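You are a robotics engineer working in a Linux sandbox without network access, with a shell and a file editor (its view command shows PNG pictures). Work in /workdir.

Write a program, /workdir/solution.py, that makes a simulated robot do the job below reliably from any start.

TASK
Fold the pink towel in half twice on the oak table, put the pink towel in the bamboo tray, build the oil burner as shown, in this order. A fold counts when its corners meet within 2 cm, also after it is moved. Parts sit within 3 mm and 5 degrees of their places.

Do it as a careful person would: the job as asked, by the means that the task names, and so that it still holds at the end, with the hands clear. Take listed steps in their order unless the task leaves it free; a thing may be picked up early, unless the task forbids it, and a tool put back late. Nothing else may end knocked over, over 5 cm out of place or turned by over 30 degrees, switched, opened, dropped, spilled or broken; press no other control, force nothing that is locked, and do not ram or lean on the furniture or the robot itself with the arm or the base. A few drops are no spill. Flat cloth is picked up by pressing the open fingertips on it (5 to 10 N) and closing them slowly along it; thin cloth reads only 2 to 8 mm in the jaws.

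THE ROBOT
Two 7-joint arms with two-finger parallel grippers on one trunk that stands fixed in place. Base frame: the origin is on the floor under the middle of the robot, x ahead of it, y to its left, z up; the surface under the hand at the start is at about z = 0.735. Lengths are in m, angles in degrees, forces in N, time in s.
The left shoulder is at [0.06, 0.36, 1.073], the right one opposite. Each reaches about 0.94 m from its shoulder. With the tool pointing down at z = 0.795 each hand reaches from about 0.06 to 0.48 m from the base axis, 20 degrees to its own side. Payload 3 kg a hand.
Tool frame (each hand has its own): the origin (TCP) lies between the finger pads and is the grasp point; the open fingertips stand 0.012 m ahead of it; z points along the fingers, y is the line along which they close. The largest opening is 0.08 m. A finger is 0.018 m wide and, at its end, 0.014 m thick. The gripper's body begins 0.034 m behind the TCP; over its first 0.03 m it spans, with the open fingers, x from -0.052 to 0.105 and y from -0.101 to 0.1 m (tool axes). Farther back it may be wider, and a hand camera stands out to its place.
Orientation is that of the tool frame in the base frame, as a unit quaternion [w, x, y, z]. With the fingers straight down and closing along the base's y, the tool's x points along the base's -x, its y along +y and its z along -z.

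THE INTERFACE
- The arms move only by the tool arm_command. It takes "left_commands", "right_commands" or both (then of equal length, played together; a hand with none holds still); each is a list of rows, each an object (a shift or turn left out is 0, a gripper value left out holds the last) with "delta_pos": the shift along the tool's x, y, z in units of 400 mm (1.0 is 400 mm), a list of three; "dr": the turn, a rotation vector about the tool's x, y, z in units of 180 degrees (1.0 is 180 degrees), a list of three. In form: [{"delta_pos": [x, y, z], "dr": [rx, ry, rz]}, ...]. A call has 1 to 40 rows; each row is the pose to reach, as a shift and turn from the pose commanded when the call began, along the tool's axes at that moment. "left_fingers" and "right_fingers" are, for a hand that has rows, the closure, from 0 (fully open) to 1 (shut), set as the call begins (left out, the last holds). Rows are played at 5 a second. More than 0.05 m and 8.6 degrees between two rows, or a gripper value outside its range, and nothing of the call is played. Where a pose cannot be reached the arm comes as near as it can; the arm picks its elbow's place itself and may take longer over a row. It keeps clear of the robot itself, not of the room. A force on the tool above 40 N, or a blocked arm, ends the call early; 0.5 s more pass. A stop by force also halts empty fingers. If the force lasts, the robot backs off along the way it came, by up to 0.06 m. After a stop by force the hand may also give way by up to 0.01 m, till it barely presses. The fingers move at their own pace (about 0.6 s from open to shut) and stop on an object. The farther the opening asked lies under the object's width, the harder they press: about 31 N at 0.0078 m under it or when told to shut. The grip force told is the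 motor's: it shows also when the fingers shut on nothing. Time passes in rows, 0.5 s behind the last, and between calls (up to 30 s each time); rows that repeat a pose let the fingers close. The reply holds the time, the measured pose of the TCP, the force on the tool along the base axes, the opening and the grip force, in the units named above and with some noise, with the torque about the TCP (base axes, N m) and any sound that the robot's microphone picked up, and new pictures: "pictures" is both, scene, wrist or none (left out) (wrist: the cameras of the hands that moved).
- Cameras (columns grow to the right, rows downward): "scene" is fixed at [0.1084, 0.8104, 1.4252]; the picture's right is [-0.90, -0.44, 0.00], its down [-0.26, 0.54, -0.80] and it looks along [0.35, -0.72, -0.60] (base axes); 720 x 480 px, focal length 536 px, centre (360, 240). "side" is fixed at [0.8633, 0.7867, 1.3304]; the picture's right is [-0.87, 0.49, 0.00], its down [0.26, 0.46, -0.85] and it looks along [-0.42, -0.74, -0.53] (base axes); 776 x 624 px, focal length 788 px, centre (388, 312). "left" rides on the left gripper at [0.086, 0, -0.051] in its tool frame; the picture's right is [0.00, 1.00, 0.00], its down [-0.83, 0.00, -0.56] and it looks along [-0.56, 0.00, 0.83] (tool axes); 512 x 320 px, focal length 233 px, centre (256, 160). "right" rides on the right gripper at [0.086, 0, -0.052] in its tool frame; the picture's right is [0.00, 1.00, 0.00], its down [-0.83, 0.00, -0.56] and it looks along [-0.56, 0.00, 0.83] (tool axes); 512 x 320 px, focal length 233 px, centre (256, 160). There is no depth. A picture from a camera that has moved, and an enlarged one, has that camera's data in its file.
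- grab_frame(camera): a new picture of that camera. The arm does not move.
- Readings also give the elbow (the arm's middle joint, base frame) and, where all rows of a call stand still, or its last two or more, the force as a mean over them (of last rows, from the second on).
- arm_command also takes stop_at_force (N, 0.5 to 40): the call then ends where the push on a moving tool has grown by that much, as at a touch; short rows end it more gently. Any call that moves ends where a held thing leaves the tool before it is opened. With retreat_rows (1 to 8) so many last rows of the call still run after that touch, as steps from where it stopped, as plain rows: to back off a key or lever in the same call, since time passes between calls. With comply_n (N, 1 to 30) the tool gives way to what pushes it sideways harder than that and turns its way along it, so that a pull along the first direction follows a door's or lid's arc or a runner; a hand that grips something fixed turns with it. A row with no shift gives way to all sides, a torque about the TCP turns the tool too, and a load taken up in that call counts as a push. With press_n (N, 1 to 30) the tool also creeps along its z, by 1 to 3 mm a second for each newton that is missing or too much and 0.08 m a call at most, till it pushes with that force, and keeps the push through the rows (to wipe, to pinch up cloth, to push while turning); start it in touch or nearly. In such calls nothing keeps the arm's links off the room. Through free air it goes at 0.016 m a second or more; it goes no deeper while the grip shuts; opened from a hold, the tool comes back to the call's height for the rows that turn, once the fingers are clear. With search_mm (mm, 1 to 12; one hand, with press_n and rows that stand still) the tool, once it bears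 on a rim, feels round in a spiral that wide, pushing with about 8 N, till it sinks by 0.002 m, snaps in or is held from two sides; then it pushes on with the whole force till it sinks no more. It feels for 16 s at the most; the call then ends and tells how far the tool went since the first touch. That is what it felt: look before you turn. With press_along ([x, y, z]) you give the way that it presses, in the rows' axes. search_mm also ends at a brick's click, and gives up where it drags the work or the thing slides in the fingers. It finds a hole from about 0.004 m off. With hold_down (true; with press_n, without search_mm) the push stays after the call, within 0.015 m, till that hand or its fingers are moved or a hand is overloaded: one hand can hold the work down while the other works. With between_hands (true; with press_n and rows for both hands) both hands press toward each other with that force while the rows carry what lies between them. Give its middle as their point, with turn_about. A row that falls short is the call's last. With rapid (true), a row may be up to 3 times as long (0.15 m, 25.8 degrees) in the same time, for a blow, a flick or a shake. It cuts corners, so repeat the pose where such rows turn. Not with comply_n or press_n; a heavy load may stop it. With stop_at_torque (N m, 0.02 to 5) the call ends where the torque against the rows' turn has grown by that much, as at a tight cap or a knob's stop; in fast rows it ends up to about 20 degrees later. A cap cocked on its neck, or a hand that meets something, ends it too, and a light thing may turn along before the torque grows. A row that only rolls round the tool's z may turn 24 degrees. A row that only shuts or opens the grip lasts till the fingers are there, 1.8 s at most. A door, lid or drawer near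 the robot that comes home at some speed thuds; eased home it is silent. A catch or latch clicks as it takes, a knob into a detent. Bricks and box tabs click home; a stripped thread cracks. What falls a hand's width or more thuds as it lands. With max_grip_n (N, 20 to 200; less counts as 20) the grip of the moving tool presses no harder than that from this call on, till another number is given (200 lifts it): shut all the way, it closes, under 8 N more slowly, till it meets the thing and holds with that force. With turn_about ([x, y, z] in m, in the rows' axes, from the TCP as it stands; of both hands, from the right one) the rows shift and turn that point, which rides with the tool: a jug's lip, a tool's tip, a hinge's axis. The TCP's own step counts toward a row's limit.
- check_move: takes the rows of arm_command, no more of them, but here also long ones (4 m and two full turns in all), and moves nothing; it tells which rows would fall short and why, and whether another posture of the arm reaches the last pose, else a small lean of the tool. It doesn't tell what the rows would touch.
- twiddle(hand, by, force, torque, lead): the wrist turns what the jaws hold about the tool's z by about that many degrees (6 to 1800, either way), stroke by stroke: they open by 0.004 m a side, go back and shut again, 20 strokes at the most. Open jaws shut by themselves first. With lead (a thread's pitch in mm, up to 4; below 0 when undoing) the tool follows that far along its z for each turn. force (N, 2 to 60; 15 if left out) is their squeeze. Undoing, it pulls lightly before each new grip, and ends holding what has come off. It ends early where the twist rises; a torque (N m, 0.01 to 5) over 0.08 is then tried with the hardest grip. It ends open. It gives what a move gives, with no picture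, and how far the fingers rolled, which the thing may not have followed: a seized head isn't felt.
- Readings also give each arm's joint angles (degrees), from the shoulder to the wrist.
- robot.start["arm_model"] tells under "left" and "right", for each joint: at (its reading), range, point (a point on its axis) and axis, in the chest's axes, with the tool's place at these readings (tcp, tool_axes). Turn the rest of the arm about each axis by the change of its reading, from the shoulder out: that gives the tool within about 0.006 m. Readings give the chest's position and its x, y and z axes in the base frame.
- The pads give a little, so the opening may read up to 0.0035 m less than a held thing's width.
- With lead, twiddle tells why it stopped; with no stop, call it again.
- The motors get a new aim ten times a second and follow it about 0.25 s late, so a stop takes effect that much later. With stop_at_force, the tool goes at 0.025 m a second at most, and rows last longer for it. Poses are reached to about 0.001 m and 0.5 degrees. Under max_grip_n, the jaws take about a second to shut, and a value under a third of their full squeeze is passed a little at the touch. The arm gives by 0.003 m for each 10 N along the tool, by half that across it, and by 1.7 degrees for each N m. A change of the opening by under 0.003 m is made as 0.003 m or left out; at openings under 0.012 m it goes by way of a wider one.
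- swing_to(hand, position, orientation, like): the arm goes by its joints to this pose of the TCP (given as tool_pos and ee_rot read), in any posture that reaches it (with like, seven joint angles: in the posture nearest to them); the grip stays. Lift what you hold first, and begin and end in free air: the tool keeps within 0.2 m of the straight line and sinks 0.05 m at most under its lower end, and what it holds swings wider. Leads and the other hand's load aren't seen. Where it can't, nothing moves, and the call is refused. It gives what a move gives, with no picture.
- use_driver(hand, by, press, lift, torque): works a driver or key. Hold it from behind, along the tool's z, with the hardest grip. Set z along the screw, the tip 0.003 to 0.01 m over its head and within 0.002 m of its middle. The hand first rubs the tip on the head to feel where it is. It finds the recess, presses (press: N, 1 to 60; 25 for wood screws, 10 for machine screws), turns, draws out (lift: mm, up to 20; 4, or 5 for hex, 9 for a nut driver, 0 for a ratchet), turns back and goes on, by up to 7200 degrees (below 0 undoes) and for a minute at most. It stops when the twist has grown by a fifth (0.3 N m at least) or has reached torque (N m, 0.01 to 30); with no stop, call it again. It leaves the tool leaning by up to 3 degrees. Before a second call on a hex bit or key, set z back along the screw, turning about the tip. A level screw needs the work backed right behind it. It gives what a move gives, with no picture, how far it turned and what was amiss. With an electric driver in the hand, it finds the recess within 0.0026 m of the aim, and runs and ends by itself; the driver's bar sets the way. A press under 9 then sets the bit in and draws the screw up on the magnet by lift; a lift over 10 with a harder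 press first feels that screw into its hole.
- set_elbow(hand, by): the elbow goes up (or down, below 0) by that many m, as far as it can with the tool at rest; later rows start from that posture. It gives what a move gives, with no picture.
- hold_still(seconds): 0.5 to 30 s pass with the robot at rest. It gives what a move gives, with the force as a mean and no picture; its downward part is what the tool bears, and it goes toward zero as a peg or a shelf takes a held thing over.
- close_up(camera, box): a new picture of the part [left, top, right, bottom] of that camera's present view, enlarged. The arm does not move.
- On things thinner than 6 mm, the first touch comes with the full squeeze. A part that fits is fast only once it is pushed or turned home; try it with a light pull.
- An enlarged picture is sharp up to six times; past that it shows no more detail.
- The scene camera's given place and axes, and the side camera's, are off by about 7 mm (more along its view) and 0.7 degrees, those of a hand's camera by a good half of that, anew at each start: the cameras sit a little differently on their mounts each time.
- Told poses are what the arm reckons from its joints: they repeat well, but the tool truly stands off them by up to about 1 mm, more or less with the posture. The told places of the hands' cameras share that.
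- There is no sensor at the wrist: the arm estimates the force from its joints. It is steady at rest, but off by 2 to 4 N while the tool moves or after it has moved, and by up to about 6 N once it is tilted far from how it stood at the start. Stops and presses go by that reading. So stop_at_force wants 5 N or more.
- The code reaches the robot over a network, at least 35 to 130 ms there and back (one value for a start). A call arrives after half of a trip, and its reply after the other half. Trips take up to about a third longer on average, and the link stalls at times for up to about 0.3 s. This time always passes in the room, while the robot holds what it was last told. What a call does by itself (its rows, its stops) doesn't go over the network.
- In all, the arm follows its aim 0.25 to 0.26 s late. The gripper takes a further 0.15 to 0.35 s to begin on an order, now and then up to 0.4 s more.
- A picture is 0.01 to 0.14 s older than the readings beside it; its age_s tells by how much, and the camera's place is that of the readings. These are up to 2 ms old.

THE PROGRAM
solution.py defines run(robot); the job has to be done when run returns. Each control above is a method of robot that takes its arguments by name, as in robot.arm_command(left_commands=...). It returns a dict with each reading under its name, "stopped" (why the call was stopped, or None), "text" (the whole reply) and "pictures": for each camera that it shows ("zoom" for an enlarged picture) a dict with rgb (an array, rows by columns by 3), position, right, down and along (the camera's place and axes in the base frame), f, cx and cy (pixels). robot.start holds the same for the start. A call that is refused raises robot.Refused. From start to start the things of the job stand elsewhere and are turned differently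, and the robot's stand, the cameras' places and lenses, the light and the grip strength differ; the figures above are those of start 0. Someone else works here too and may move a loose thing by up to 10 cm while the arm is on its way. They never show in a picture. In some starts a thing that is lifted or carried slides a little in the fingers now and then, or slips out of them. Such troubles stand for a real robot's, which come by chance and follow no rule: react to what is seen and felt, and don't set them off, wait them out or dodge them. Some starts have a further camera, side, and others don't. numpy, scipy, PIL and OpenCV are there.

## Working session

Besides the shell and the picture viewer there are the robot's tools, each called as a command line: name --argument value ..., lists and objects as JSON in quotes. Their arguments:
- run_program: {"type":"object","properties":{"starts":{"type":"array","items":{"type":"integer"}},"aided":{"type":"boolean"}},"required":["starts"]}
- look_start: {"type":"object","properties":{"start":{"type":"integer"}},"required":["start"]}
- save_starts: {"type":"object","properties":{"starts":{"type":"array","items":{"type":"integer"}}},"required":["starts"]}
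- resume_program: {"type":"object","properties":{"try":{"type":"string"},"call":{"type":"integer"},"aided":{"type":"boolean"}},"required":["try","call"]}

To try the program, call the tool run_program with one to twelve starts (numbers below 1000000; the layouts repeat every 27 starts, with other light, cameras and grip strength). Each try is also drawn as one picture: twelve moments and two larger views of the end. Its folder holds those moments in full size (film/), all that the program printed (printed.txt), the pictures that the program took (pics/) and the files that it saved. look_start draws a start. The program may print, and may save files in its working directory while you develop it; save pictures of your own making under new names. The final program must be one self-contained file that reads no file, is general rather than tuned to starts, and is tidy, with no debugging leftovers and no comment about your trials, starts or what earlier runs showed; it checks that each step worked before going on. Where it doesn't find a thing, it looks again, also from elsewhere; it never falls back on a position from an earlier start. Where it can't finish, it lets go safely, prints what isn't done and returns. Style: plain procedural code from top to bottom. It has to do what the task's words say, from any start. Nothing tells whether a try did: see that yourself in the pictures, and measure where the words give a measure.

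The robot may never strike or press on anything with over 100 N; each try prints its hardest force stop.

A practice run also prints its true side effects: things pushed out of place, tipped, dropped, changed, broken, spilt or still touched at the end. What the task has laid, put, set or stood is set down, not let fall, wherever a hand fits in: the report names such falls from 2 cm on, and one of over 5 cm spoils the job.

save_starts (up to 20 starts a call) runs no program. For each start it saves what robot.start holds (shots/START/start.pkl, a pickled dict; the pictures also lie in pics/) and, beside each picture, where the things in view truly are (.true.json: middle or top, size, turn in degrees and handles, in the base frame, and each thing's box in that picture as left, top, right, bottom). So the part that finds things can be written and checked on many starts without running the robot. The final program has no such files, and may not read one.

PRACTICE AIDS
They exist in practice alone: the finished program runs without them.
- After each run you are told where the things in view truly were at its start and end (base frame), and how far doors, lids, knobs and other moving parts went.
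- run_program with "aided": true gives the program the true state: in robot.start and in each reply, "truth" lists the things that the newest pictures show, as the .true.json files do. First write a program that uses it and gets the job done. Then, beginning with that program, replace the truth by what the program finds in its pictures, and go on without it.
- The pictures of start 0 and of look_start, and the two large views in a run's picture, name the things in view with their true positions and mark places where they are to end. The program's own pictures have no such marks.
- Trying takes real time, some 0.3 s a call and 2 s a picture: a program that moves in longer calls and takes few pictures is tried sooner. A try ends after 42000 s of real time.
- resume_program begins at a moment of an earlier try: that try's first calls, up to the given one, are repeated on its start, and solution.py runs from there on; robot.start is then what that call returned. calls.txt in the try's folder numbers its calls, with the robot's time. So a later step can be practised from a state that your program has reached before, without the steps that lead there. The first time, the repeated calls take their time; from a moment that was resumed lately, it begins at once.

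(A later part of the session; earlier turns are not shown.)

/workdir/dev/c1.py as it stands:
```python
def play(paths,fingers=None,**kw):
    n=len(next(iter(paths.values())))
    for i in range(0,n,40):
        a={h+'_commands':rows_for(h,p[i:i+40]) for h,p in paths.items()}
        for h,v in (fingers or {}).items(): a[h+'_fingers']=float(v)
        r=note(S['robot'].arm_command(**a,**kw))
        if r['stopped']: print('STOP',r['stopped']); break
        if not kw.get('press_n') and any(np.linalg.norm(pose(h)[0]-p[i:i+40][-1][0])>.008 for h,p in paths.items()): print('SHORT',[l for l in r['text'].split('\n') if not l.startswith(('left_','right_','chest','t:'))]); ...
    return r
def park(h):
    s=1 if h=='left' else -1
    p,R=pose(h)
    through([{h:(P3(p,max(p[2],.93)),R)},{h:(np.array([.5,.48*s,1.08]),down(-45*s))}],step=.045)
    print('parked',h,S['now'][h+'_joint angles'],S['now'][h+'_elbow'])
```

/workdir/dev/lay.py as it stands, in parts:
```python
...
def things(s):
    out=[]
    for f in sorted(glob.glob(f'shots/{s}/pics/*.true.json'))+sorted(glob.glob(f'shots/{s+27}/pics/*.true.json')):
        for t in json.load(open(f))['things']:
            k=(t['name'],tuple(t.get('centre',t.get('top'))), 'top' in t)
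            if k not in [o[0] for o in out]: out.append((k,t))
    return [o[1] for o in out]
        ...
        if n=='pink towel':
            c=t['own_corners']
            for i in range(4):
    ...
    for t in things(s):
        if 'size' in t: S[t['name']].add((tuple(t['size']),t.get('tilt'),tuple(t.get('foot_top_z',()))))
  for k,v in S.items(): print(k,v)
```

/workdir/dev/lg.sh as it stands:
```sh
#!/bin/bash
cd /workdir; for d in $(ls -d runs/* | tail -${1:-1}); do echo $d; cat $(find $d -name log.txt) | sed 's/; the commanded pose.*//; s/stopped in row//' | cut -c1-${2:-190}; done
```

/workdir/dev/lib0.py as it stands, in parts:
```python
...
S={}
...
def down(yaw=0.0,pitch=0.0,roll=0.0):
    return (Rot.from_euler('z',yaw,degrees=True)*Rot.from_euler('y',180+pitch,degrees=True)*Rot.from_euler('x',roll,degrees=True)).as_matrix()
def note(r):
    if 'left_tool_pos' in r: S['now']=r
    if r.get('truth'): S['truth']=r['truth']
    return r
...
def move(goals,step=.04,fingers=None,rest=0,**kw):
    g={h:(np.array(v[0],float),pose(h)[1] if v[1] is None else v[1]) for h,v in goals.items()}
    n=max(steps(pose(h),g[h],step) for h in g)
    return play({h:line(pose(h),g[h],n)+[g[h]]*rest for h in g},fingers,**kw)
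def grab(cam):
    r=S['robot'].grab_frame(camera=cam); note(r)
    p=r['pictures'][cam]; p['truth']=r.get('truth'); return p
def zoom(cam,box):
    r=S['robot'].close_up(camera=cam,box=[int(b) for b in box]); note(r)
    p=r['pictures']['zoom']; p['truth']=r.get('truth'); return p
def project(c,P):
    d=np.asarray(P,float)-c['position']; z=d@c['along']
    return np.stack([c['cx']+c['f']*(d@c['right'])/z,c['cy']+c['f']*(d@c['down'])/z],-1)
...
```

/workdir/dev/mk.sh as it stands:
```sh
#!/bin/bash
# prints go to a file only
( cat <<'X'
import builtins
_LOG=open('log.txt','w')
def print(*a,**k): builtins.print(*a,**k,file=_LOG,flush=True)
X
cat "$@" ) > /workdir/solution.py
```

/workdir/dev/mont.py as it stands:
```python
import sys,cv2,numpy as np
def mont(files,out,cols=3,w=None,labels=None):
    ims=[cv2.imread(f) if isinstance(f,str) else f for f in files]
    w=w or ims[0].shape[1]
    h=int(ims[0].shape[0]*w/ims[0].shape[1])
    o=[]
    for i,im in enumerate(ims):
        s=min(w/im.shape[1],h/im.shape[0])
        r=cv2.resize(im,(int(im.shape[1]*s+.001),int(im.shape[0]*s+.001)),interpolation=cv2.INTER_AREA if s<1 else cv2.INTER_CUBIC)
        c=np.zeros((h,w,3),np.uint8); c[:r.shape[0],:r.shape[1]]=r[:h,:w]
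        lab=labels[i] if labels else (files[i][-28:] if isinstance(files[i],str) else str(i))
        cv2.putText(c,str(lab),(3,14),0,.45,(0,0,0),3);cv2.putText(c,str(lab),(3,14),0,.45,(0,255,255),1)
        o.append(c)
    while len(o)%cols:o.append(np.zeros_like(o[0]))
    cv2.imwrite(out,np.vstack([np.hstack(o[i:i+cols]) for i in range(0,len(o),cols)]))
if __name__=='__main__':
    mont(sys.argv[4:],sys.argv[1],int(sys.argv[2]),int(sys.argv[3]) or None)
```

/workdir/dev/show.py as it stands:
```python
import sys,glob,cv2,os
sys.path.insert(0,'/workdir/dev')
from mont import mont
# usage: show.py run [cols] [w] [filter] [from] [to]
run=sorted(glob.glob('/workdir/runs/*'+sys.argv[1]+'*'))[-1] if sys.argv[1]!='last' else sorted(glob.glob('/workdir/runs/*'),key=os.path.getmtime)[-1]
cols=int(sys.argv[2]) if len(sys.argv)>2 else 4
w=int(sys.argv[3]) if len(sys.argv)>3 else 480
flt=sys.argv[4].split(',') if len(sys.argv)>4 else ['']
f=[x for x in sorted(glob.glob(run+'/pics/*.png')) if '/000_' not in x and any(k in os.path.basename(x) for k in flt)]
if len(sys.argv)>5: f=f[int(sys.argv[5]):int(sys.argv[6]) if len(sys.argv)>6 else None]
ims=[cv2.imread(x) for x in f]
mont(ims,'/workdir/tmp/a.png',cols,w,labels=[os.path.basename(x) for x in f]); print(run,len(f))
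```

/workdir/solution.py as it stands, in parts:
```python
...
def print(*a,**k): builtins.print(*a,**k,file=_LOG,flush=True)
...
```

View /workdir/tmp/a.png

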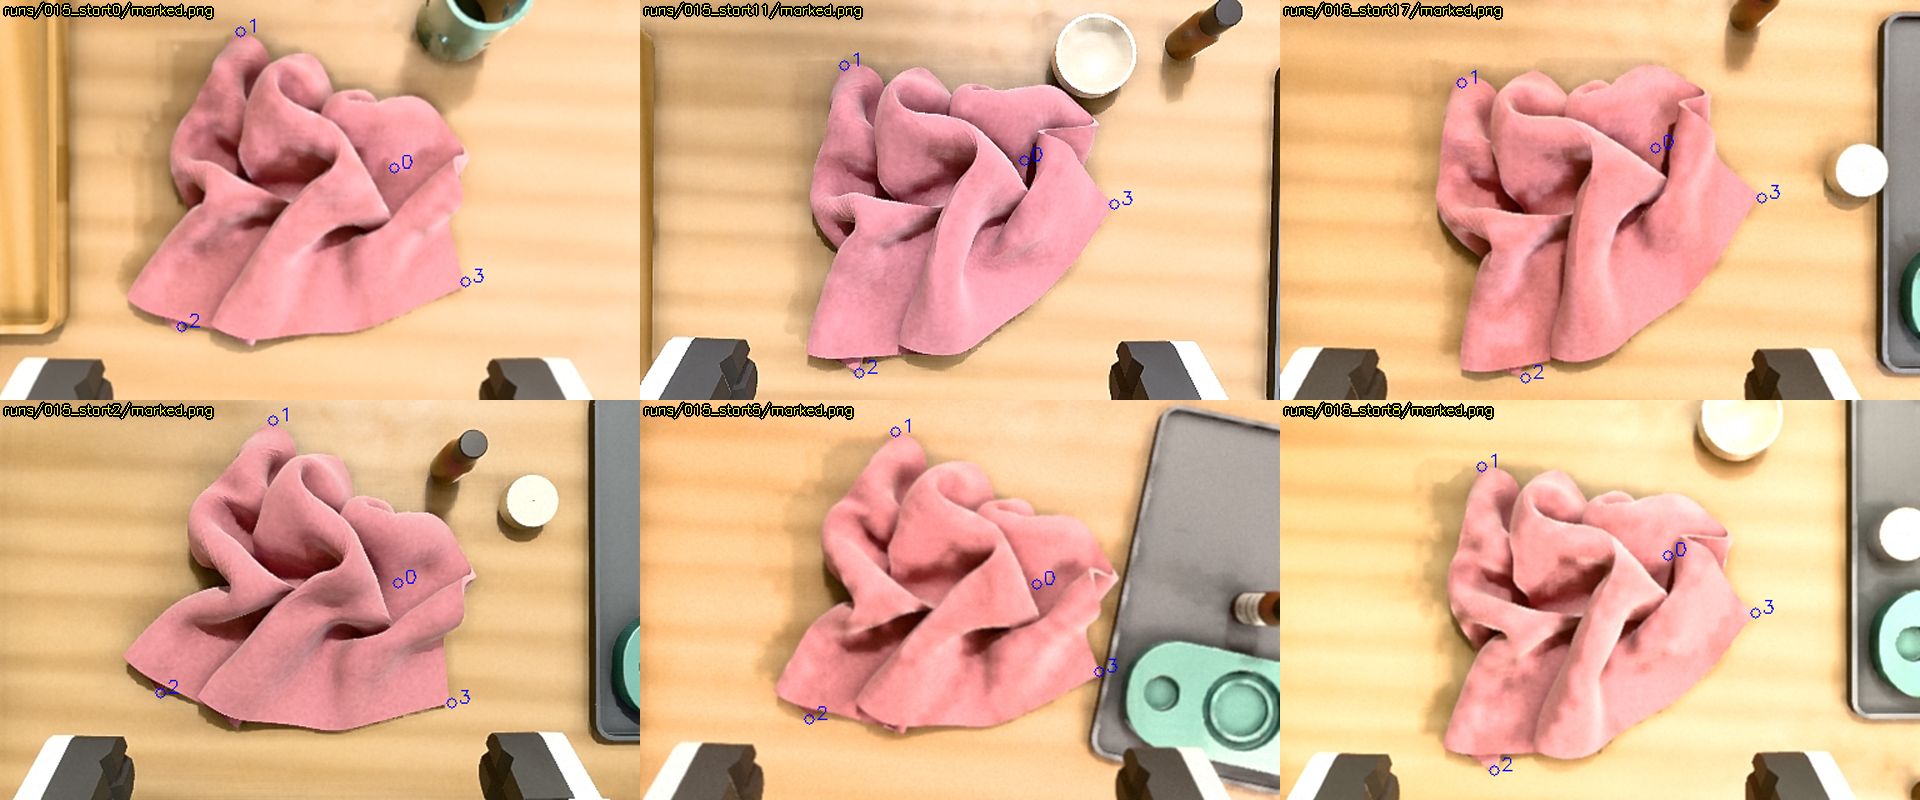

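```bash
cd /workdir; cat > dev/e14.py <<'X'
def shot(h,P,half,name):
    c=grab(h); u,v=project(c,P); z=zoom(h,[u-half*1.6,v-half,u+half*1.6,v+half]); S['pk'][name]=z; return z
def aim(h,P,yaw,pitch,dist):
    R=down(yaw,pitch); al=R@np.array([-.56,0,.83]); cam=np.array(P)-dist*al
    move({h:(cam-R@np.array([.086,0,-.051]),R)},rest=3)
def run(robot):
    S['robot']=robot; note(robot.start); S['pk']={}
    T={t['name']:t for t in robot.start['truth']}
    park('right')
    b=np.array(T['burner base']['centre'])+[0,0,.007]
    aim('left',b,0,34,.22); shot('left',b,62,'base'); shot('left',b,27,'basec'); shot('left',b+[0,.06,0],27,'basel')
    aim('left',b,0,0,.22); shot('left',b,62,'base2');shot('left',b,27,'base2c');shot('left',b+[0,.06,0],27,'base2l')
    for n in ('unlit tealight','burner chimney','oil dish','geranium oil bottle'):
        p=np.array(T[n]['centre']); aim('left',p,-30,-12,.24); shot('left',p,45 if 'chim' in n or 'bott' in n else 30,n)
    pickle.dump(S['pk'],open('pk.pkl','wb'))
X
dev/mk.sh dev/lib0.py dev/c0.py dev/c1.py dev/e14.py
```

```text
(no output)
```

run_program --starts '[21]' --aided true

```text
start 21: the program ran to its end; ended at 16 s after 27 calls; force stops 1, the hardest at 43 N; side effects: none; picture: runs/016_start21/film.png
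truly, at the start (base frame, m): pink towel middle [0.523, -0.049, 0.754], its own corners [[0.513, 0.021, 0.738], [0.406, -0.089, 0.738], [0.625, -0.142, 0.74], [0.582, 0.078, 0.739]], 34% lying open; oak table top [0.635, -0.09, 0.735], turned -90.0 degrees; bamboo tray top [0.495, -0.435, 0.74], turned -90.0 degrees; burner base middle [0.563, 0.245, 0.746], turned -90.0 degrees; unlit tealight middle [0.548, 0.437, 0.743], turned -107.0 degrees; burner chimney middle [0.463, 0.31, 0.773], turned -90.0 degrees; oil dish middle [0.424, 0.449, 0.745], turned 74.0 degrees; geranium oil bottle middle [0.332, 0.094, 0.765], turned 130.0 degrees; geranium oil bottle middle [0.674, 0.238, 0.765], turned -30.0 degrees; burner parts tray middle [0.485, 0.255, 0.739], turned -90.0 degrees; oil burner leaflet middle [0.813, -0.058, 0.868], turned -75.0 degrees; bamboo tray middle [0.495, -0.435, 0.745], turned -90.0 degrees; succulent middle [0.958, 0.45, 0.824], turned -90.0 degrees
truly, at the end (base frame, m): pink towel middle [0.523, -0.049, 0.754], its own corners [[0.513, 0.021, 0.738], [0.406, -0.089, 0.738], [0.625, -0.142, 0.74], [0.582, 0.078, 0.739]], 34% lying open; oak table top [0.635, -0.09, 0.735], turned -90.0 degrees; bamboo tray top [0.495, -0.435, 0.74], turned -90.0 degrees; burner base middle [0.563, 0.245, 0.746], turned -90.0 degrees; unlit tealight middle [0.548, 0.437, 0.743], turned -107.0 degrees; burner chimney middle [0.463, 0.31, 0.773], turned -90.0 degrees; oil dish middle [0.424, 0.449, 0.745], turned 74.0 degrees; geranium oil bottle middle [0.332, 0.094, 0.765], turned 130.0 degrees; geranium oil bottle middle [0.674, 0.238, 0.765], turned -30.0 degrees; burner parts tray middle [0.485, 0.255, 0.739], turned -90.0 degrees; bamboo tray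 middle [0.495, -0.435, 0.745], turned -90.0 degrees; oil burner leaflet middle [0.813, -0.058, 0.868], turned -75.0 degrees; succulent middle [0.958, 0.45, 0.824], turned -90.0 degrees
truly, parts that move: till cash drawer slides from 0 (shut) to 300 (open) mm: 0 at the start, 0 to 0 on the way, 0 at the end
```

```bash
cd /workdir; dev/lg.sh; python3 dev/show.py last 4 512 zoom
```

```text
runs/016_start21
parked right [4.1, -17.0, -18.3, 134.8, -6.0, 61.6, -55.9] [0.044, -0.3869, 1.398]
STOP  6 (left hand): the force on the tool passed its limit at 43 N (the readings are from after the stop)
/workdir/runs/016_start21 10
```

View /workdir/tmp/a.png

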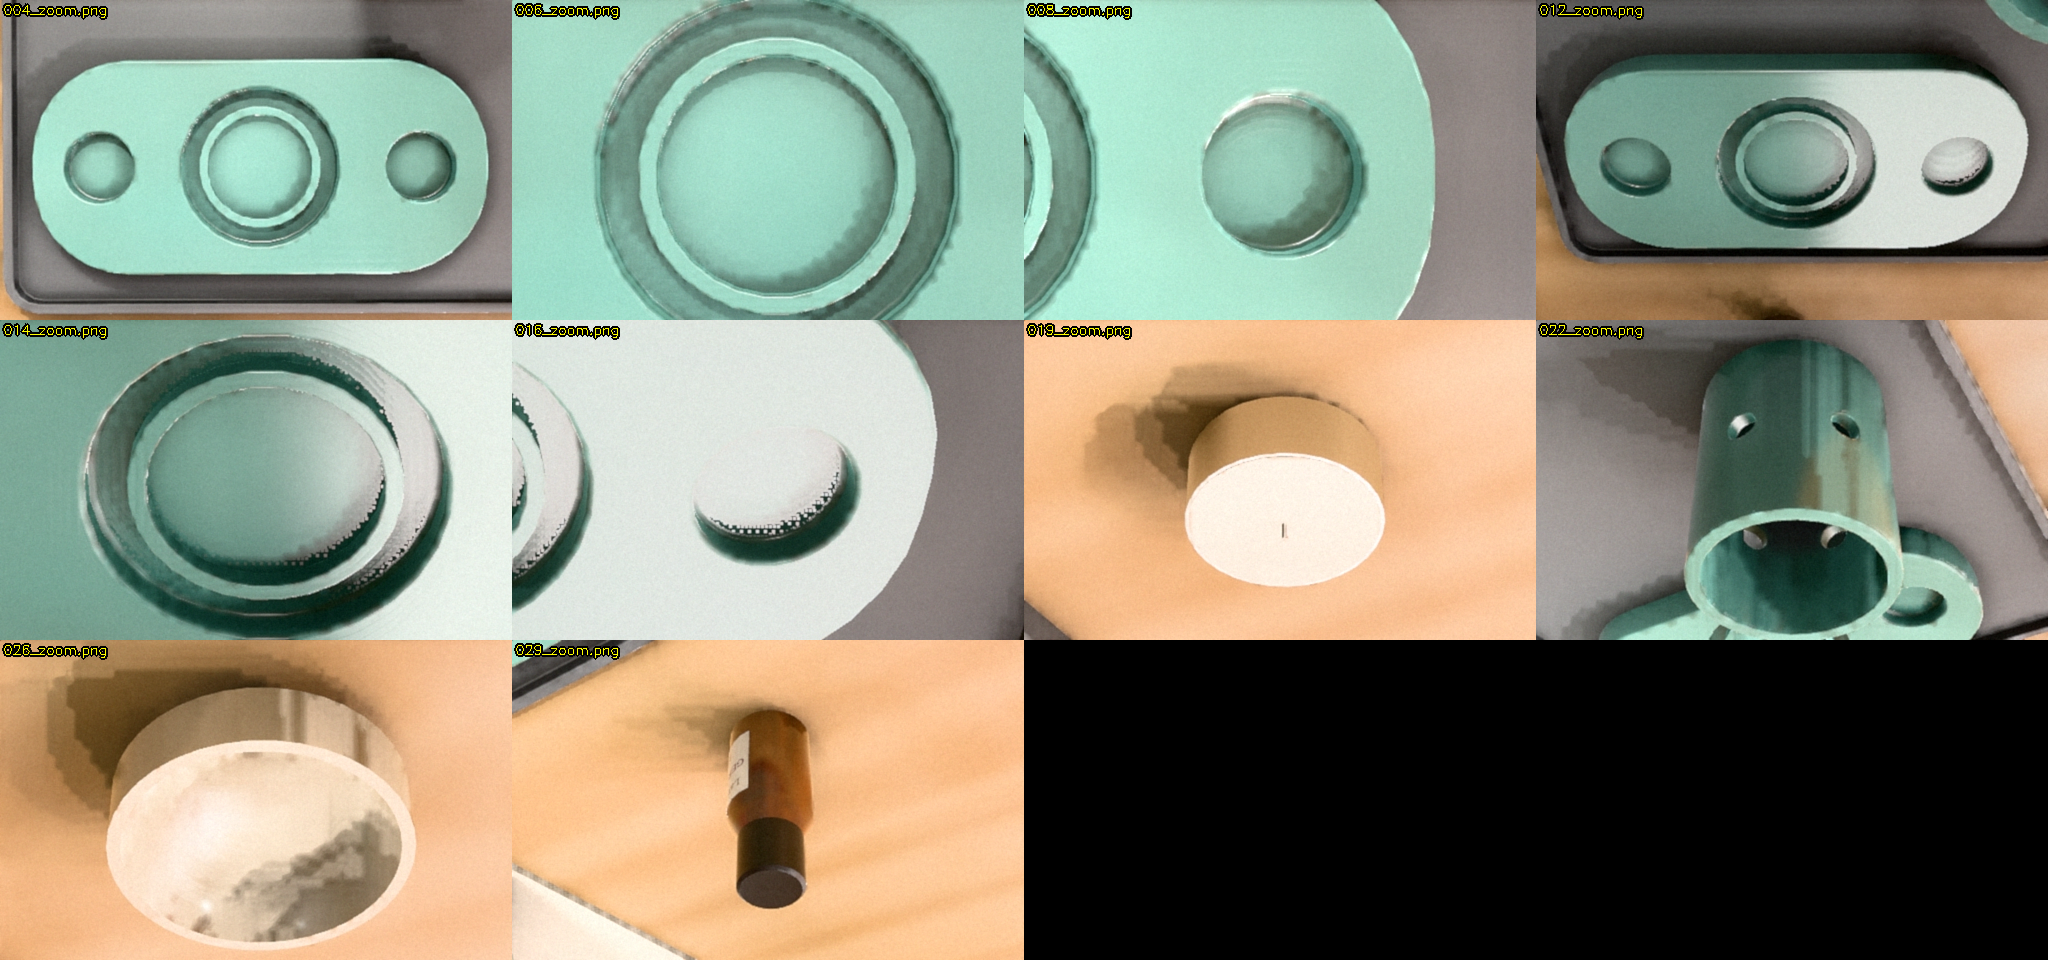

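View /workdir/runs/016_start21/film.png

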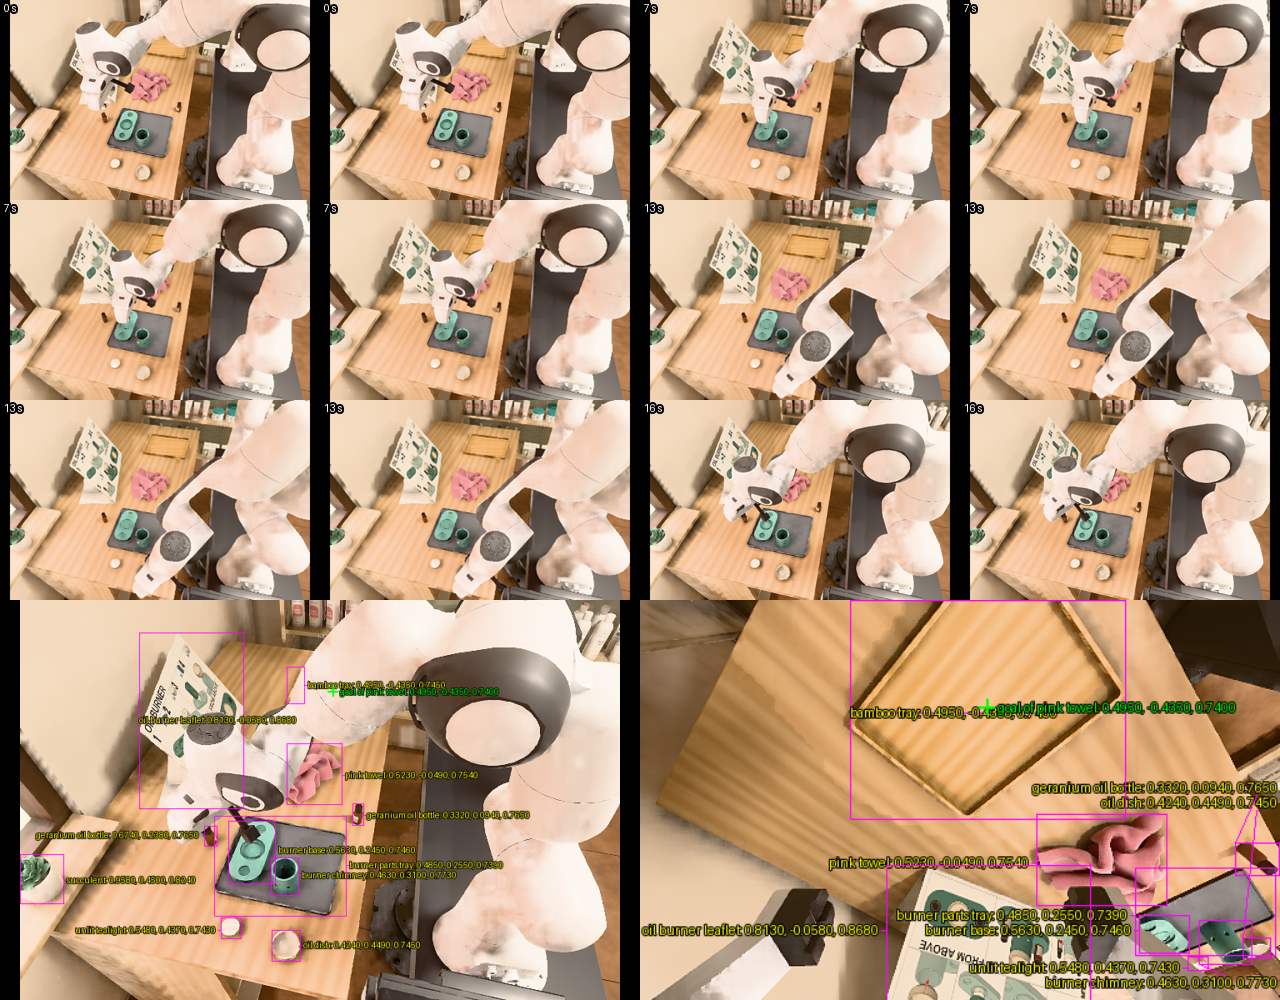

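```bash
cd /workdir; cat > dev/tl.py <<'X'
import sys; sys.path.insert(0,'dev')
from lay import *
from collections import defaultdict
D=defaultdict(list)
for s in range(27):
    T=things(s); g=lambda n:[t for t in T if t['name']==n]
    b=g('bamboo tray')[0]; b=np.array(b.get('top') or b['centre']); front=b[0]-.2; ty=b[1]+.345
    for t in T:
        c=np.array(t.get('centre',t.get('top')))
        D[t['name']].append((s,round(c[0]-front,3),round(c[1]-ty,3),c[2],round(c[0],3),round(c[1],3),t.get('size'),t.get('yaw')))
for k,v in D.items():
    a=np.array([x[1:6] for x in v]); print(k,len(v),'rel',a[:,:2].min(0),a[:,:2].max(0),'abs',a[:,3:].min(0),a[:,3:].max(0),'z',a[:,2].min(),a[:,2].max(),v[0][6:])
for k in ('unlit tealight','burner chimney','oil dish','geranium oil bottle'):
    print(k,[(x[0],x[4],x[5],round(np.hypot(x[4]-.06,x[5]-.36),2)) for x in D[k] if not .31<np.hypot(x[4]-.06,x[5]-.36)<.72 or x[5]>.44])
X
python3 dev/tl.py; python3 dev/mont.py tmp/a.png 3 660 shots/{3,4,7,13,14,22}/pics/000_scene.png
```

```text
pink towel 27 rel [ 0.184 -0.068] [0.327 0.041] abs [ 0.479 -0.158] [0.675 0.058] z 0.753 0.756 (None, None)
oak table 26 rel [0.34 0.  ] [0.34 0.  ] abs [ 0.585 -0.09 ] [0.785 0.06 ] z 0.735 0.735 ([1.2, 0.68], -90.0)
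bamboo tray 53 rel [ 0.2   -0.345] [ 0.2   -0.345] abs [ 0.445 -0.435] [ 0.645 -0.285] z 0.74 0.745 ([0.214, 0.268], -90.0)
burner base 28 rel [0.237 0.221] [0.371 0.382] abs [0.491 0.135] [0.774 0.377] z 0.746 0.746 ([0.17, 0.08, 0.014], -92.0)
unlit tealight 28 rel [0.029 0.146] [0.4   0.564] abs [0.347 0.056] [0.692 0.543] z 0.743 0.747 ([0.038, 0.038, 0.016], -6.0)
burner chimney 27 rel [0.02  0.058] [0.403 0.542] abs [ 0.265 -0.028] [0.748 0.53 ] z 0.769 0.773 ([0.058, 0.058, 0.068], 52.0)
oil dish 27 rel [0.021 0.083] [0.298 0.539] abs [0.312 0.013] [0.705 0.449] z 0.745 0.749 ([0.058, 0.058, 0.021], 124.0)
geranium oil bottle 54 rel [0.014 0.096] [0.386 0.569] abs [0.261 0.006] [0.709 0.573] z 0.765 0.769 ([0.025, 0.025, 0.061], 17.0)
oil burner leaflet 25 rel [ 0.479 -0.119] [0.553 0.132] abs [ 0.732 -0.188] [0.984 0.142] z 0.868 0.868 ([0.42, 0.193, 0.265], -92.0)
burner parts tray 29 rel [0.168 0.229] [0.303 0.422] abs [0.413 0.161] [0.708 0.373] z 0.739 0.739 ([0.22, 0.27, 0.009], -92.0)
succulent 2 rel [0.663 0.54 ] [0.663 0.54 ] abs [0.908 0.45 ] [0.958 0.45 ] z 0.824 0.824 ([0.084, 0.084, 0.105], -90.0)
till cash key 4 rel [-0.086  0.727] [-0.086  0.727] abs [0.159 0.687] [0.359 0.737] z 1.074 1.074 (None, None)
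unlit tealight [(6, np.float64(0.445), np.float64(0.474), np.float64(0.4)), (7, np.float64(0.448), np.float64(0.543), np.float64(0.43)), (12, np.float64(0.692), np.float64(0.462), np.float64(0.64))]
burner chimney [(5, np.float64(0.425), np.float64(0.45), np.float64(0.38)), (10, np.float64(0.494), np.float64(0.53), np.float64(0.47)), (15, np.float64(0.478), np.float64(0.502), np.float64(0.44)), (24, np.float64(0.265), np.float64(0.31), np.float64(0.21))]
oil dish [(0, np.float64(0.312), np.float64(0.264), np.float64(0.27)), (7, np.float64(0.329), np.float64(0.402), np.float64(0.27)), (17, np.float64(0.456), np.float64(0.449), np.float64(0.41)), (19, np.float64(0.321), np.float64(0.236), np.float64(0.29)), (21, np.float64(0.424), np.float64(0.449), np.float64(0.37)), (22, np.float64(0.64), np.float64(0.441), np.float64(0.59))]
geranium oil bottle [(0, np.float64(0.442), np.float64(0.479), np.float64(0.4)), (3, np.float64(0.709), np.float64(0.485), np.float64(0.66)), (3, np.float64(0.524), np.float64(0.521), np.float64(0.49)), (7, np.float64(0.341), np.float64(0.538), np.float64(0.33)), (7, np.float64(0.261), np.float64(0.362), np.float64(0.2)), (8, np.float64(0.33), np.float64(0.258), np.float64(0.29)), (10, np.float64(0.359), np.float64(0.279), np.float64(0.31)), (14, np.float64(0.365), np.float64(0.315), np.float64(0.31)), (14, np.float64(0.386), np.float64(0.573), np.float64(0.39)), (15, np.float64(0.672), np.float64(0.51), np.float64(0.63)), (18, np.float64(0.361), np.float64(0.505), np.float64(0.33)), (18, np.float64(0.467), np.float64(0.487), np.float64(0.43)), (19, np.float64(0.349), np.float64(0.37), np.float64(0.29)), (20, np.float64(0.536), np.float64(0.478), np.float64(0.49)), (24, np.float64(0.267), np.float64(0.239), np.float64(0.24)), (25, np.float64(0.334),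 np.float64(0.38), np.float64(0.27)), (25, np.float64(0.352), np.float64(0.451), np.float64(0.31)), (26, np.float64(0.565), np.float64(0.512), np.float64(0.53))]
```

View /workdir/tmp/a.png

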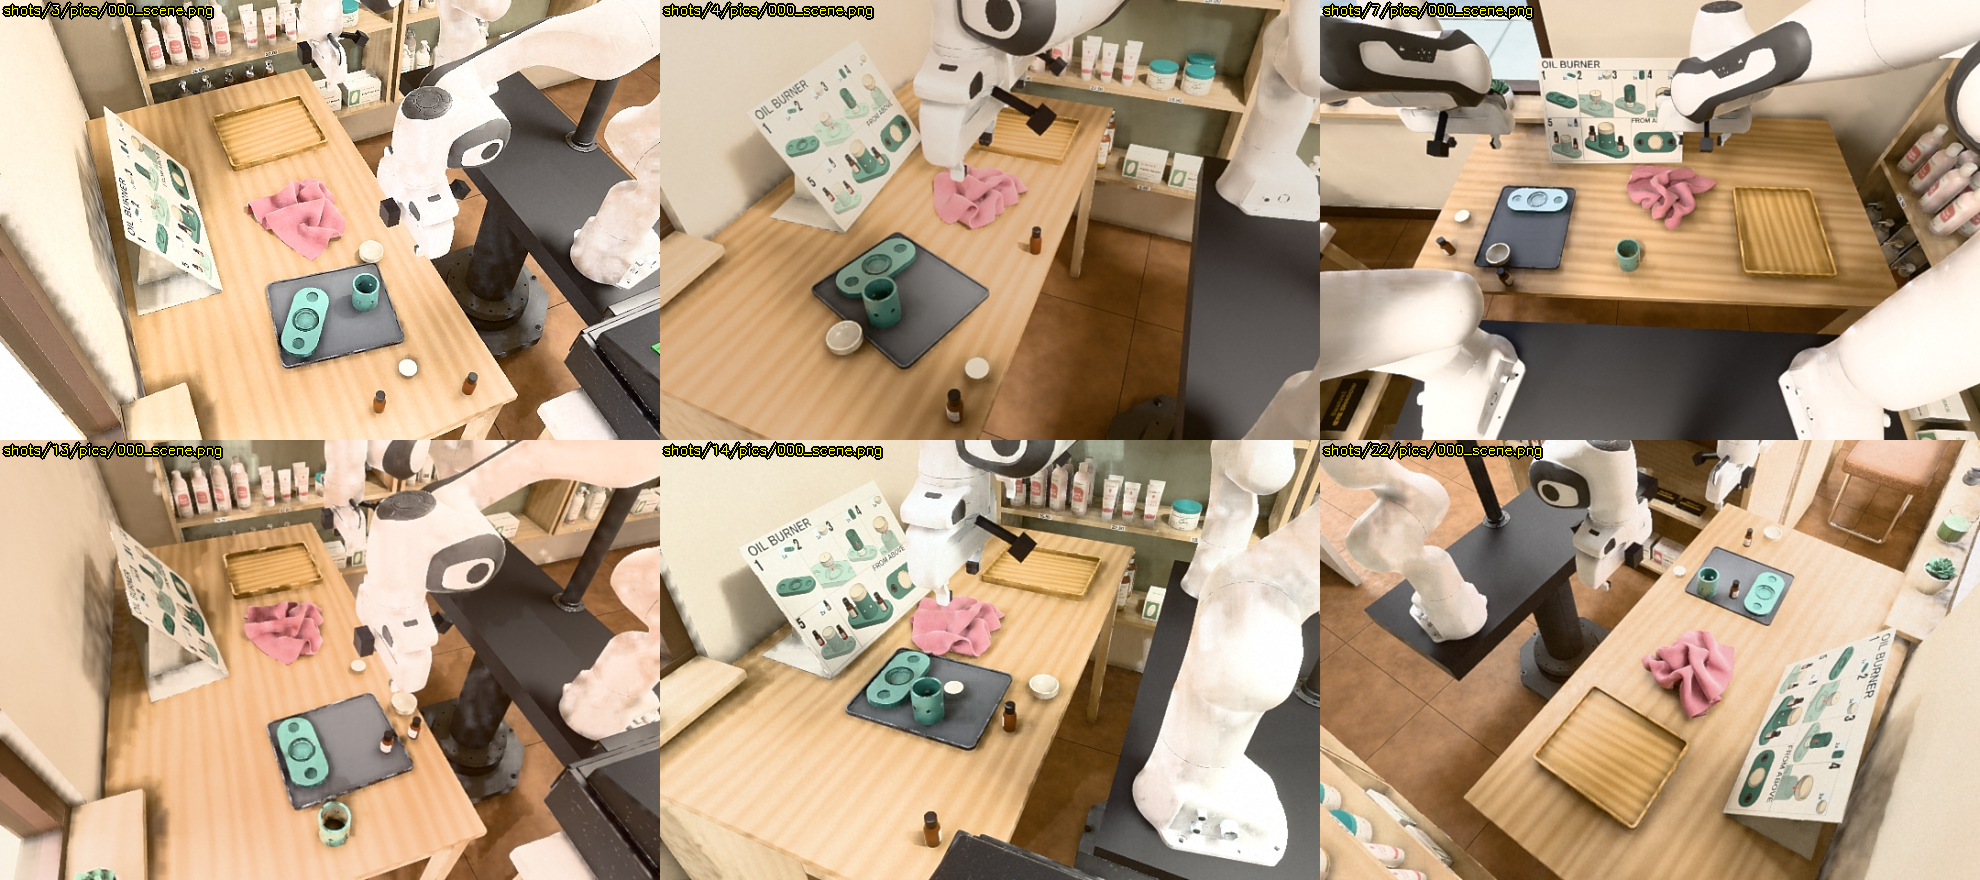

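```bash
mkdir -p /workdir/src; cd /workdir; cat > src/a_head.py <<'X'
"""Fold a towel twice, lay it in the bamboo tray, then build the oil burner."""
import cv2
import numpy as np
from scipy import ndimage, optimize
from scipy.spatial.transform import Rotation

HANDS = ('left', 'right')
SIDE = {'left': 1, 'right': -1}
OTHER = {'left': 'right', 'right': 'left'}
TABLE = 0.735
UP = np.array([0.0, 0.0, 1.0])

# Radius and height of each part, the radius where it is gripped, and how far under its top the grasp point lies.
PARTS = {
    'tealight': dict(radius=0.019, height=0.016, held=0.019, depth=-0.002),
    'chimney': dict(radius=0.029, height=0.068, held=0.029, depth=0.010),
    'dish': dict(radius=0.029, height=0.021, held=0.029, depth=0.002),
    'bottle': dict(radius=0.0125, height=0.061, held=0.010, depth=0.004),
}

state = {}
world = {}


class Trouble(Exception):
    """A step that cannot be finished."""


X
cat > src/b_motion.py <<'X'
# ---------------------------------------------------------------- geometry

def unit(v):
    v = np.asarray(v, float)
    return v / np.linalg.norm(v)


def at(p, z):
    return np.array([p[0], p[1], z], float)


def heading(degrees):
    return np.array([np.cos(np.radians(degrees)), np.sin(np.radians(degrees)), 0.0])


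def bearing(v):
    return np.degrees(np.arctan2(v[1], v[0]))


def apart(a, b):
    return float(np.hypot(a[0] - b[0], a[1] - b[1]))


def down(yaw=0.0, pitch=0.0):
    """Fingers down. At yaw 0 the camera is on the robot's side; at pitch 34 it looks straight down."""
    return Rotation.from_euler('ZY', [yaw, 180 + pitch], degrees=True).as_matrix()


def leaned(R, toward, degrees):
    """The orientation R with the top of the hand leaned toward a level direction."""
    return Rotation.from_rotvec(np.cross(UP, unit(at(toward, 0))) * np.radians(degrees)).as_matrix() @ R


def yaw_of(hand, R):
    """The hand's yaw, counted within the range of its wrist."""
    middle = -60 * SIDE[hand]
    return middle + (bearing(R[:, 1]) - 90 - middle + 180) % 360 - 180


def ring(centre, radius, count=16):
    angles = np.linspace(0, 2 * np.pi, count, endpoint=False)
    return np.asarray(centre, float) + radius * np.stack([np.cos(angles), np.sin(angles), 0 * angles], 1)


def outline(corners, count=20):
    return np.concatenate([np.linspace(a, b, count, endpoint=False)
                           for a, b in zip(corners, np.roll(corners, -1, 0))])


def rectangle(centre, yaw, length, width):
    u, v = heading(yaw) * length / 2, heading(yaw + 90) * width / 2
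    return np.asarray(centre, float) + np.array([u + v, -u + v, -u - v, u - v])


# ---------------------------------------------------------------- moving

def call(name, **arguments):
    reply = getattr(state['robot'], name)(**arguments)
    if 'left_tool_pos' in reply:
        state['now'] = reply
    return reply


def pose(hand):
    w, x, y, z = state['now'][hand + '_ee_rot']
    return np.array(state['now'][hand + '_tool_pos']), Rotation.from_quat([x, y, z, w]).as_matrix()


def gap(hand):
    return state['now'][hand + '_finger_gap']


def play(paths, openings=None, **options):
    """Play a list of poses for each hand. True if all were played and the last one was reached."""
    count = len(next(iter(paths.values())))
    for first in range(0, count, 40):
        arguments = dict(options)
        for hand, path in paths.items():
            p0, R0 = pose(hand)
            arguments[hand + '_commands'] = [
                {'delta_pos': (R0.T @ (p - p0) / 0.4).tolist(),
                 'dr': (Rotation.from_matrix(R0.T @ R).as_rotvec() / np.pi).tolist()}
                for p, R in path[first:first + 40]]
            if openings and hand in openings:
                arguments[hand + '_fingers'] = float(np.clip(1 - openings[hand] / 0.08, 0, 1))
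        reply = call('arm_command', **arguments)
        log_reply(reply, options)  # DEV
        if reply['stopped'] or 'out of reach' in reply['text']:
            return False
    return True


def between(hand, a, b, share):
    """The pose part way from a to b; the wrist turns the way that its range allows."""
    yaws = [yaw_of(hand, R) for R in (a[1], b[1])]
    tilts = [Rotation.from_matrix(down(yaw).T @ R).as_rotvec() for yaw, R in zip(yaws, (a[1], b[1]))]
    tilt = Rotation.from_rotvec(tilts[0] + (tilts[1] - tilts[0]) * share).as_matrix()
    return a[0] + (b[0] - a[0]) * share, down(yaws[0] + (yaws[1] - yaws[0]) * share) @ tilt


def move(*stops, step=0.045, rest=0, openings=None, **options):
    """Go along straight lines through stops, each a dict of hand: (position, orientation)."""
    last = {hand: pose(hand) for hand in stops[0]}
    paths = {hand: [] for hand in last}
    for stop in stops:
        count = 1
        for hand, (p, R) in stop.items():
            half = between(hand, last[hand], (p, R), 0.5)[1]
            turn = sum(np.degrees(Rotation.from_matrix(half.T @ end).magnitude()) for end in (last[hand][1], R))
            count = max(count, int(np.ceil(max(np.linalg.norm(p - last[hand][0]) / step, turn / 7.8))))
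        for hand in stop:
            paths[hand] += [between(hand, last[hand], stop[hand], (k + 1) / count) for k in range(count)]
        last = stop
    return play({hand: path + path[-1:] * rest for hand, path in paths.items()}, openings, **options)


def stay(hands, rows=1, openings=None, **options):
    return play({hand: [pose(hand)] * rows for hand in hands}, openings, **options)


def strain(hand, p, R):
    """How far a pose lies outside the arm's easy range (m); 0 within it."""
    shoulder = np.array([0.06, 0.36 * SIDE[hand], 1.073])
    flange = p - 0.207 * R[:, 2] - shoulder
    along = flange @ R[:, 2]
    span = np.hypot(along, np.linalg.norm(flange - along * R[:, 2]) - 0.088)
    turn = SIDE[hand] * (yaw_of(hand, R) - bearing(p - shoulder))
    return max(0, 0.245 - span, span - 0.70, (turn - 105) / 1000, (-195 - turn) / 1000)


def parking(hand):
    return np.array([0.47, (0.44 if hand == 'left' else -0.48), 1.1]), down(-60 * SIDE[hand])


def travel(goals, height=0.92, openings=None, rest=0):
    """Rise, cross over and come down to the goals."""
    up, over = {}, {}
    for hand, (p, R) in goals.items():
        p0, R0 = pose(hand)
        up[hand] = at(p0, max(p0[2], height)), R0
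        over[hand] = at(p, max(p[2], height)), R
    stops = [stop for stop, before in ((up, {h: pose(h) for h in goals}), (over, up), (goals, over))
             if stop is over or any(np.linalg.norm(stop[h][0] - before[h][0]) > 0.003 for h in goals)]
    return move(*stops, openings=openings, rest=rest)


def park(*hands):
    away = {hand: parking(hand) for hand in hands if np.linalg.norm(pose(hand)[0] - parking(hand)[0]) > 0.02}
    if away:
        travel(away, 0.95)


# ---------------------------------------------------------------- keeping clear

def obstacles(skip=None):
    """Points on everything that a hand must not touch."""
    front, middle = world['front'], world['middle']
    heights = np.arange(0.75, 1.25, 0.03)
    points = [[(front - 0.01, y, z) for y in middle + np.arange(0.59, 0.85, 0.03) for z in heights],
              [(x, middle + 0.59, z) for x in front - np.arange(0.01, 0.3, 0.03) for z in heights],
              outline(rectangle(at(world['bamboo'], TABLE + 0.02), 0, 0.28, 0.226), 30)]
    for z in heights[:12]:
        points += [ring((0.06, y, z), 0.09) for y in (0.36, -0.36)]
    if 'leaflet' in world:
        a, b = world['leaflet']
        back = np.cross(unit(b - a), UP)
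        points += [np.linspace(a, b, 30) + rise * (UP + 0.45 * back) for rise in np.arange(0, 0.28, 0.015)]
    if 'tray' in world:
        points.append(outline(rectangle(at(world['tray'][0], TABLE + 0.009), world['tray'][1], 0.268, 0.218), 30))
    if 'base' in world:
        points.append(base_outline(*world['base']))
    for part in world.get('parts', []):
        if part is not skip:
            shape = PARTS[part['kind']]
            points += [ring(part['foot'] + UP * shape['height'] * share, shape['radius']) for share in (0.4, 0.7, 1)]
    return np.concatenate(points)


def clearance(p, R, opening, points):
    """The least distance from the hand at this pose to the points and to the table."""
    inner = opening / 2
    boxes = np.array([
        [(-0.009, inner, -0.012), (0.009, inner + 0.014, 0.012)],
        [(-0.011, inner, -0.04), (0.011, inner + 0.026, -0.012)],
        [(-0.052, 0, -0.11), (0.035, 0.101, -0.034)],
        [(0.0, 0, -0.11), (0.11, 0.025, -0.034)],
        [(-0.08, 0, -0.3), (0.08, 0.08, -0.11)]])
    local = (points - p) @ R
    local = local[np.abs(local).max(1) < 0.33]
    local[:, 1] = np.abs(local[:, 1])
    outside = np.maximum(np.maximum(boxes[:, :1] - local, local - boxes[:, 1:]), 0)
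    lowest = min(p[2] + R[2] @ (x, y, -0.034) for x, y in ((-0.052, 0.1), (-0.052, -0.1), (0.11, 0.025), (0.11, -0.025)))
    return min(np.linalg.norm(outside, axis=2).min(initial=1.0), lowest - TABLE)


def base_outline(centre, yaw, count=12):
    """Points round the top edge of the burner's base."""
    u, v = heading(yaw), heading(yaw + 90)
    angles = np.linspace(-np.pi / 2, np.pi / 2, count)[:, None]
    half = np.concatenate([0.045 * u + 0.04 * (np.cos(angles) * u + np.sin(angles) * v),
                           np.linspace(0.04, -0.04, count // 2)[:, None] * u + 0.04 * v])
    return centre + np.concatenate([half, -half])


X
cat > dev/devlib.py <<'X'
import builtins, pickle, time
_LOG=open('log.txt','w')
def print(*a,**k): builtins.print(*a,**k,file=_LOG,flush=True)
def mm(v): return ','.join(f'{x*1000:.0f}' for x in v)
def mm1(v): return ','.join(f'{x*1000:.1f}' for x in v)
def extra(r): return ' '.join(l for l in r['text'].split('\n') if not l.startswith(('left_','right_','chest','t:','left joints','right joints')))
def log_reply(r,options={}):
    e=extra(r).replace('; the commanded pose is now the measured one','').replace(' (the readings are from after the stop)','')
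    if e and not ('stop_at_force' in options and 'limit' not in e and 'left the tool' not in e and 'reach' not in e): print(f"  [{r['t']}] {e[:330]}")
def truth(name=None):
    t=state['now'].get('truth') or []
    return [x for x in t if name in (None,x['name'])]
KIND={'unlit tealight':'tealight','burner chimney':'chimney','oil dish':'dish','geranium oil bottle':'bottle'}
X
cat > dev/mk.sh <<'X'
#!/bin/bash
cd /workdir; cat src/a_head.py dev/devlib.py "$@" > solution.py; python3 -c "import ast;ast.parse(open('/workdir/solution.py').read())"
X
python3 - <<'X'
import sys; sys.path.insert(0,'/workdir/dev')
import os; os.chdir('/workdir')
from lay import *
L={}
for s in range(27):
    T=things(s); seen=[];out=[]
    for t in T:
        c=t.get('centre',t.get('top'))
        if t['name'] in('oak table','succulent') or t['name'].startswith('till') or any(n==t['name'] and np.hypot(c[0]-d[0],c[1]-d[1])<.02 for n,d in seen): continue
        seen.append((t['name'],c)); out.append({k:v for k,v in t.items() if k in('name','centre','top','yaw','foot_top_z','own_corners')})
    L[s]=out
    print(s,sorted(set(['burner base','unlit tealight','burner chimney','oil dish','burner parts tray','oil burner leaflet'])-set(t['name'] for t in out)),sum('bottle' in t['name'] for t in out),end='; ')
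open('dev/layouts.py','w').write('LAYOUTS='+repr(L)+'\n')
X
```

```text
0 [] 2; 1 [] 2; 2 [] 2; 3 ['oil burner leaflet'] 2; 4 [] 2; 5 [] 2; 6 [] 2; 7 [] 2; 8 [] 2; 9 [] 2; 10 [] 2; 11 [] 2; 12 [] 2; 13 ['oil burner leaflet'] 2; 14 [] 2; 15 [] 2; 16 [] 2; 17 [] 2; 18 [] 2; 19 [] 2; 20 [] 2; 21 [] 2; 22 ['oil burner leaflet'] 2; 23 [] 2; 24 [] 2; 25 [] 2; 26 [] 2; 
```

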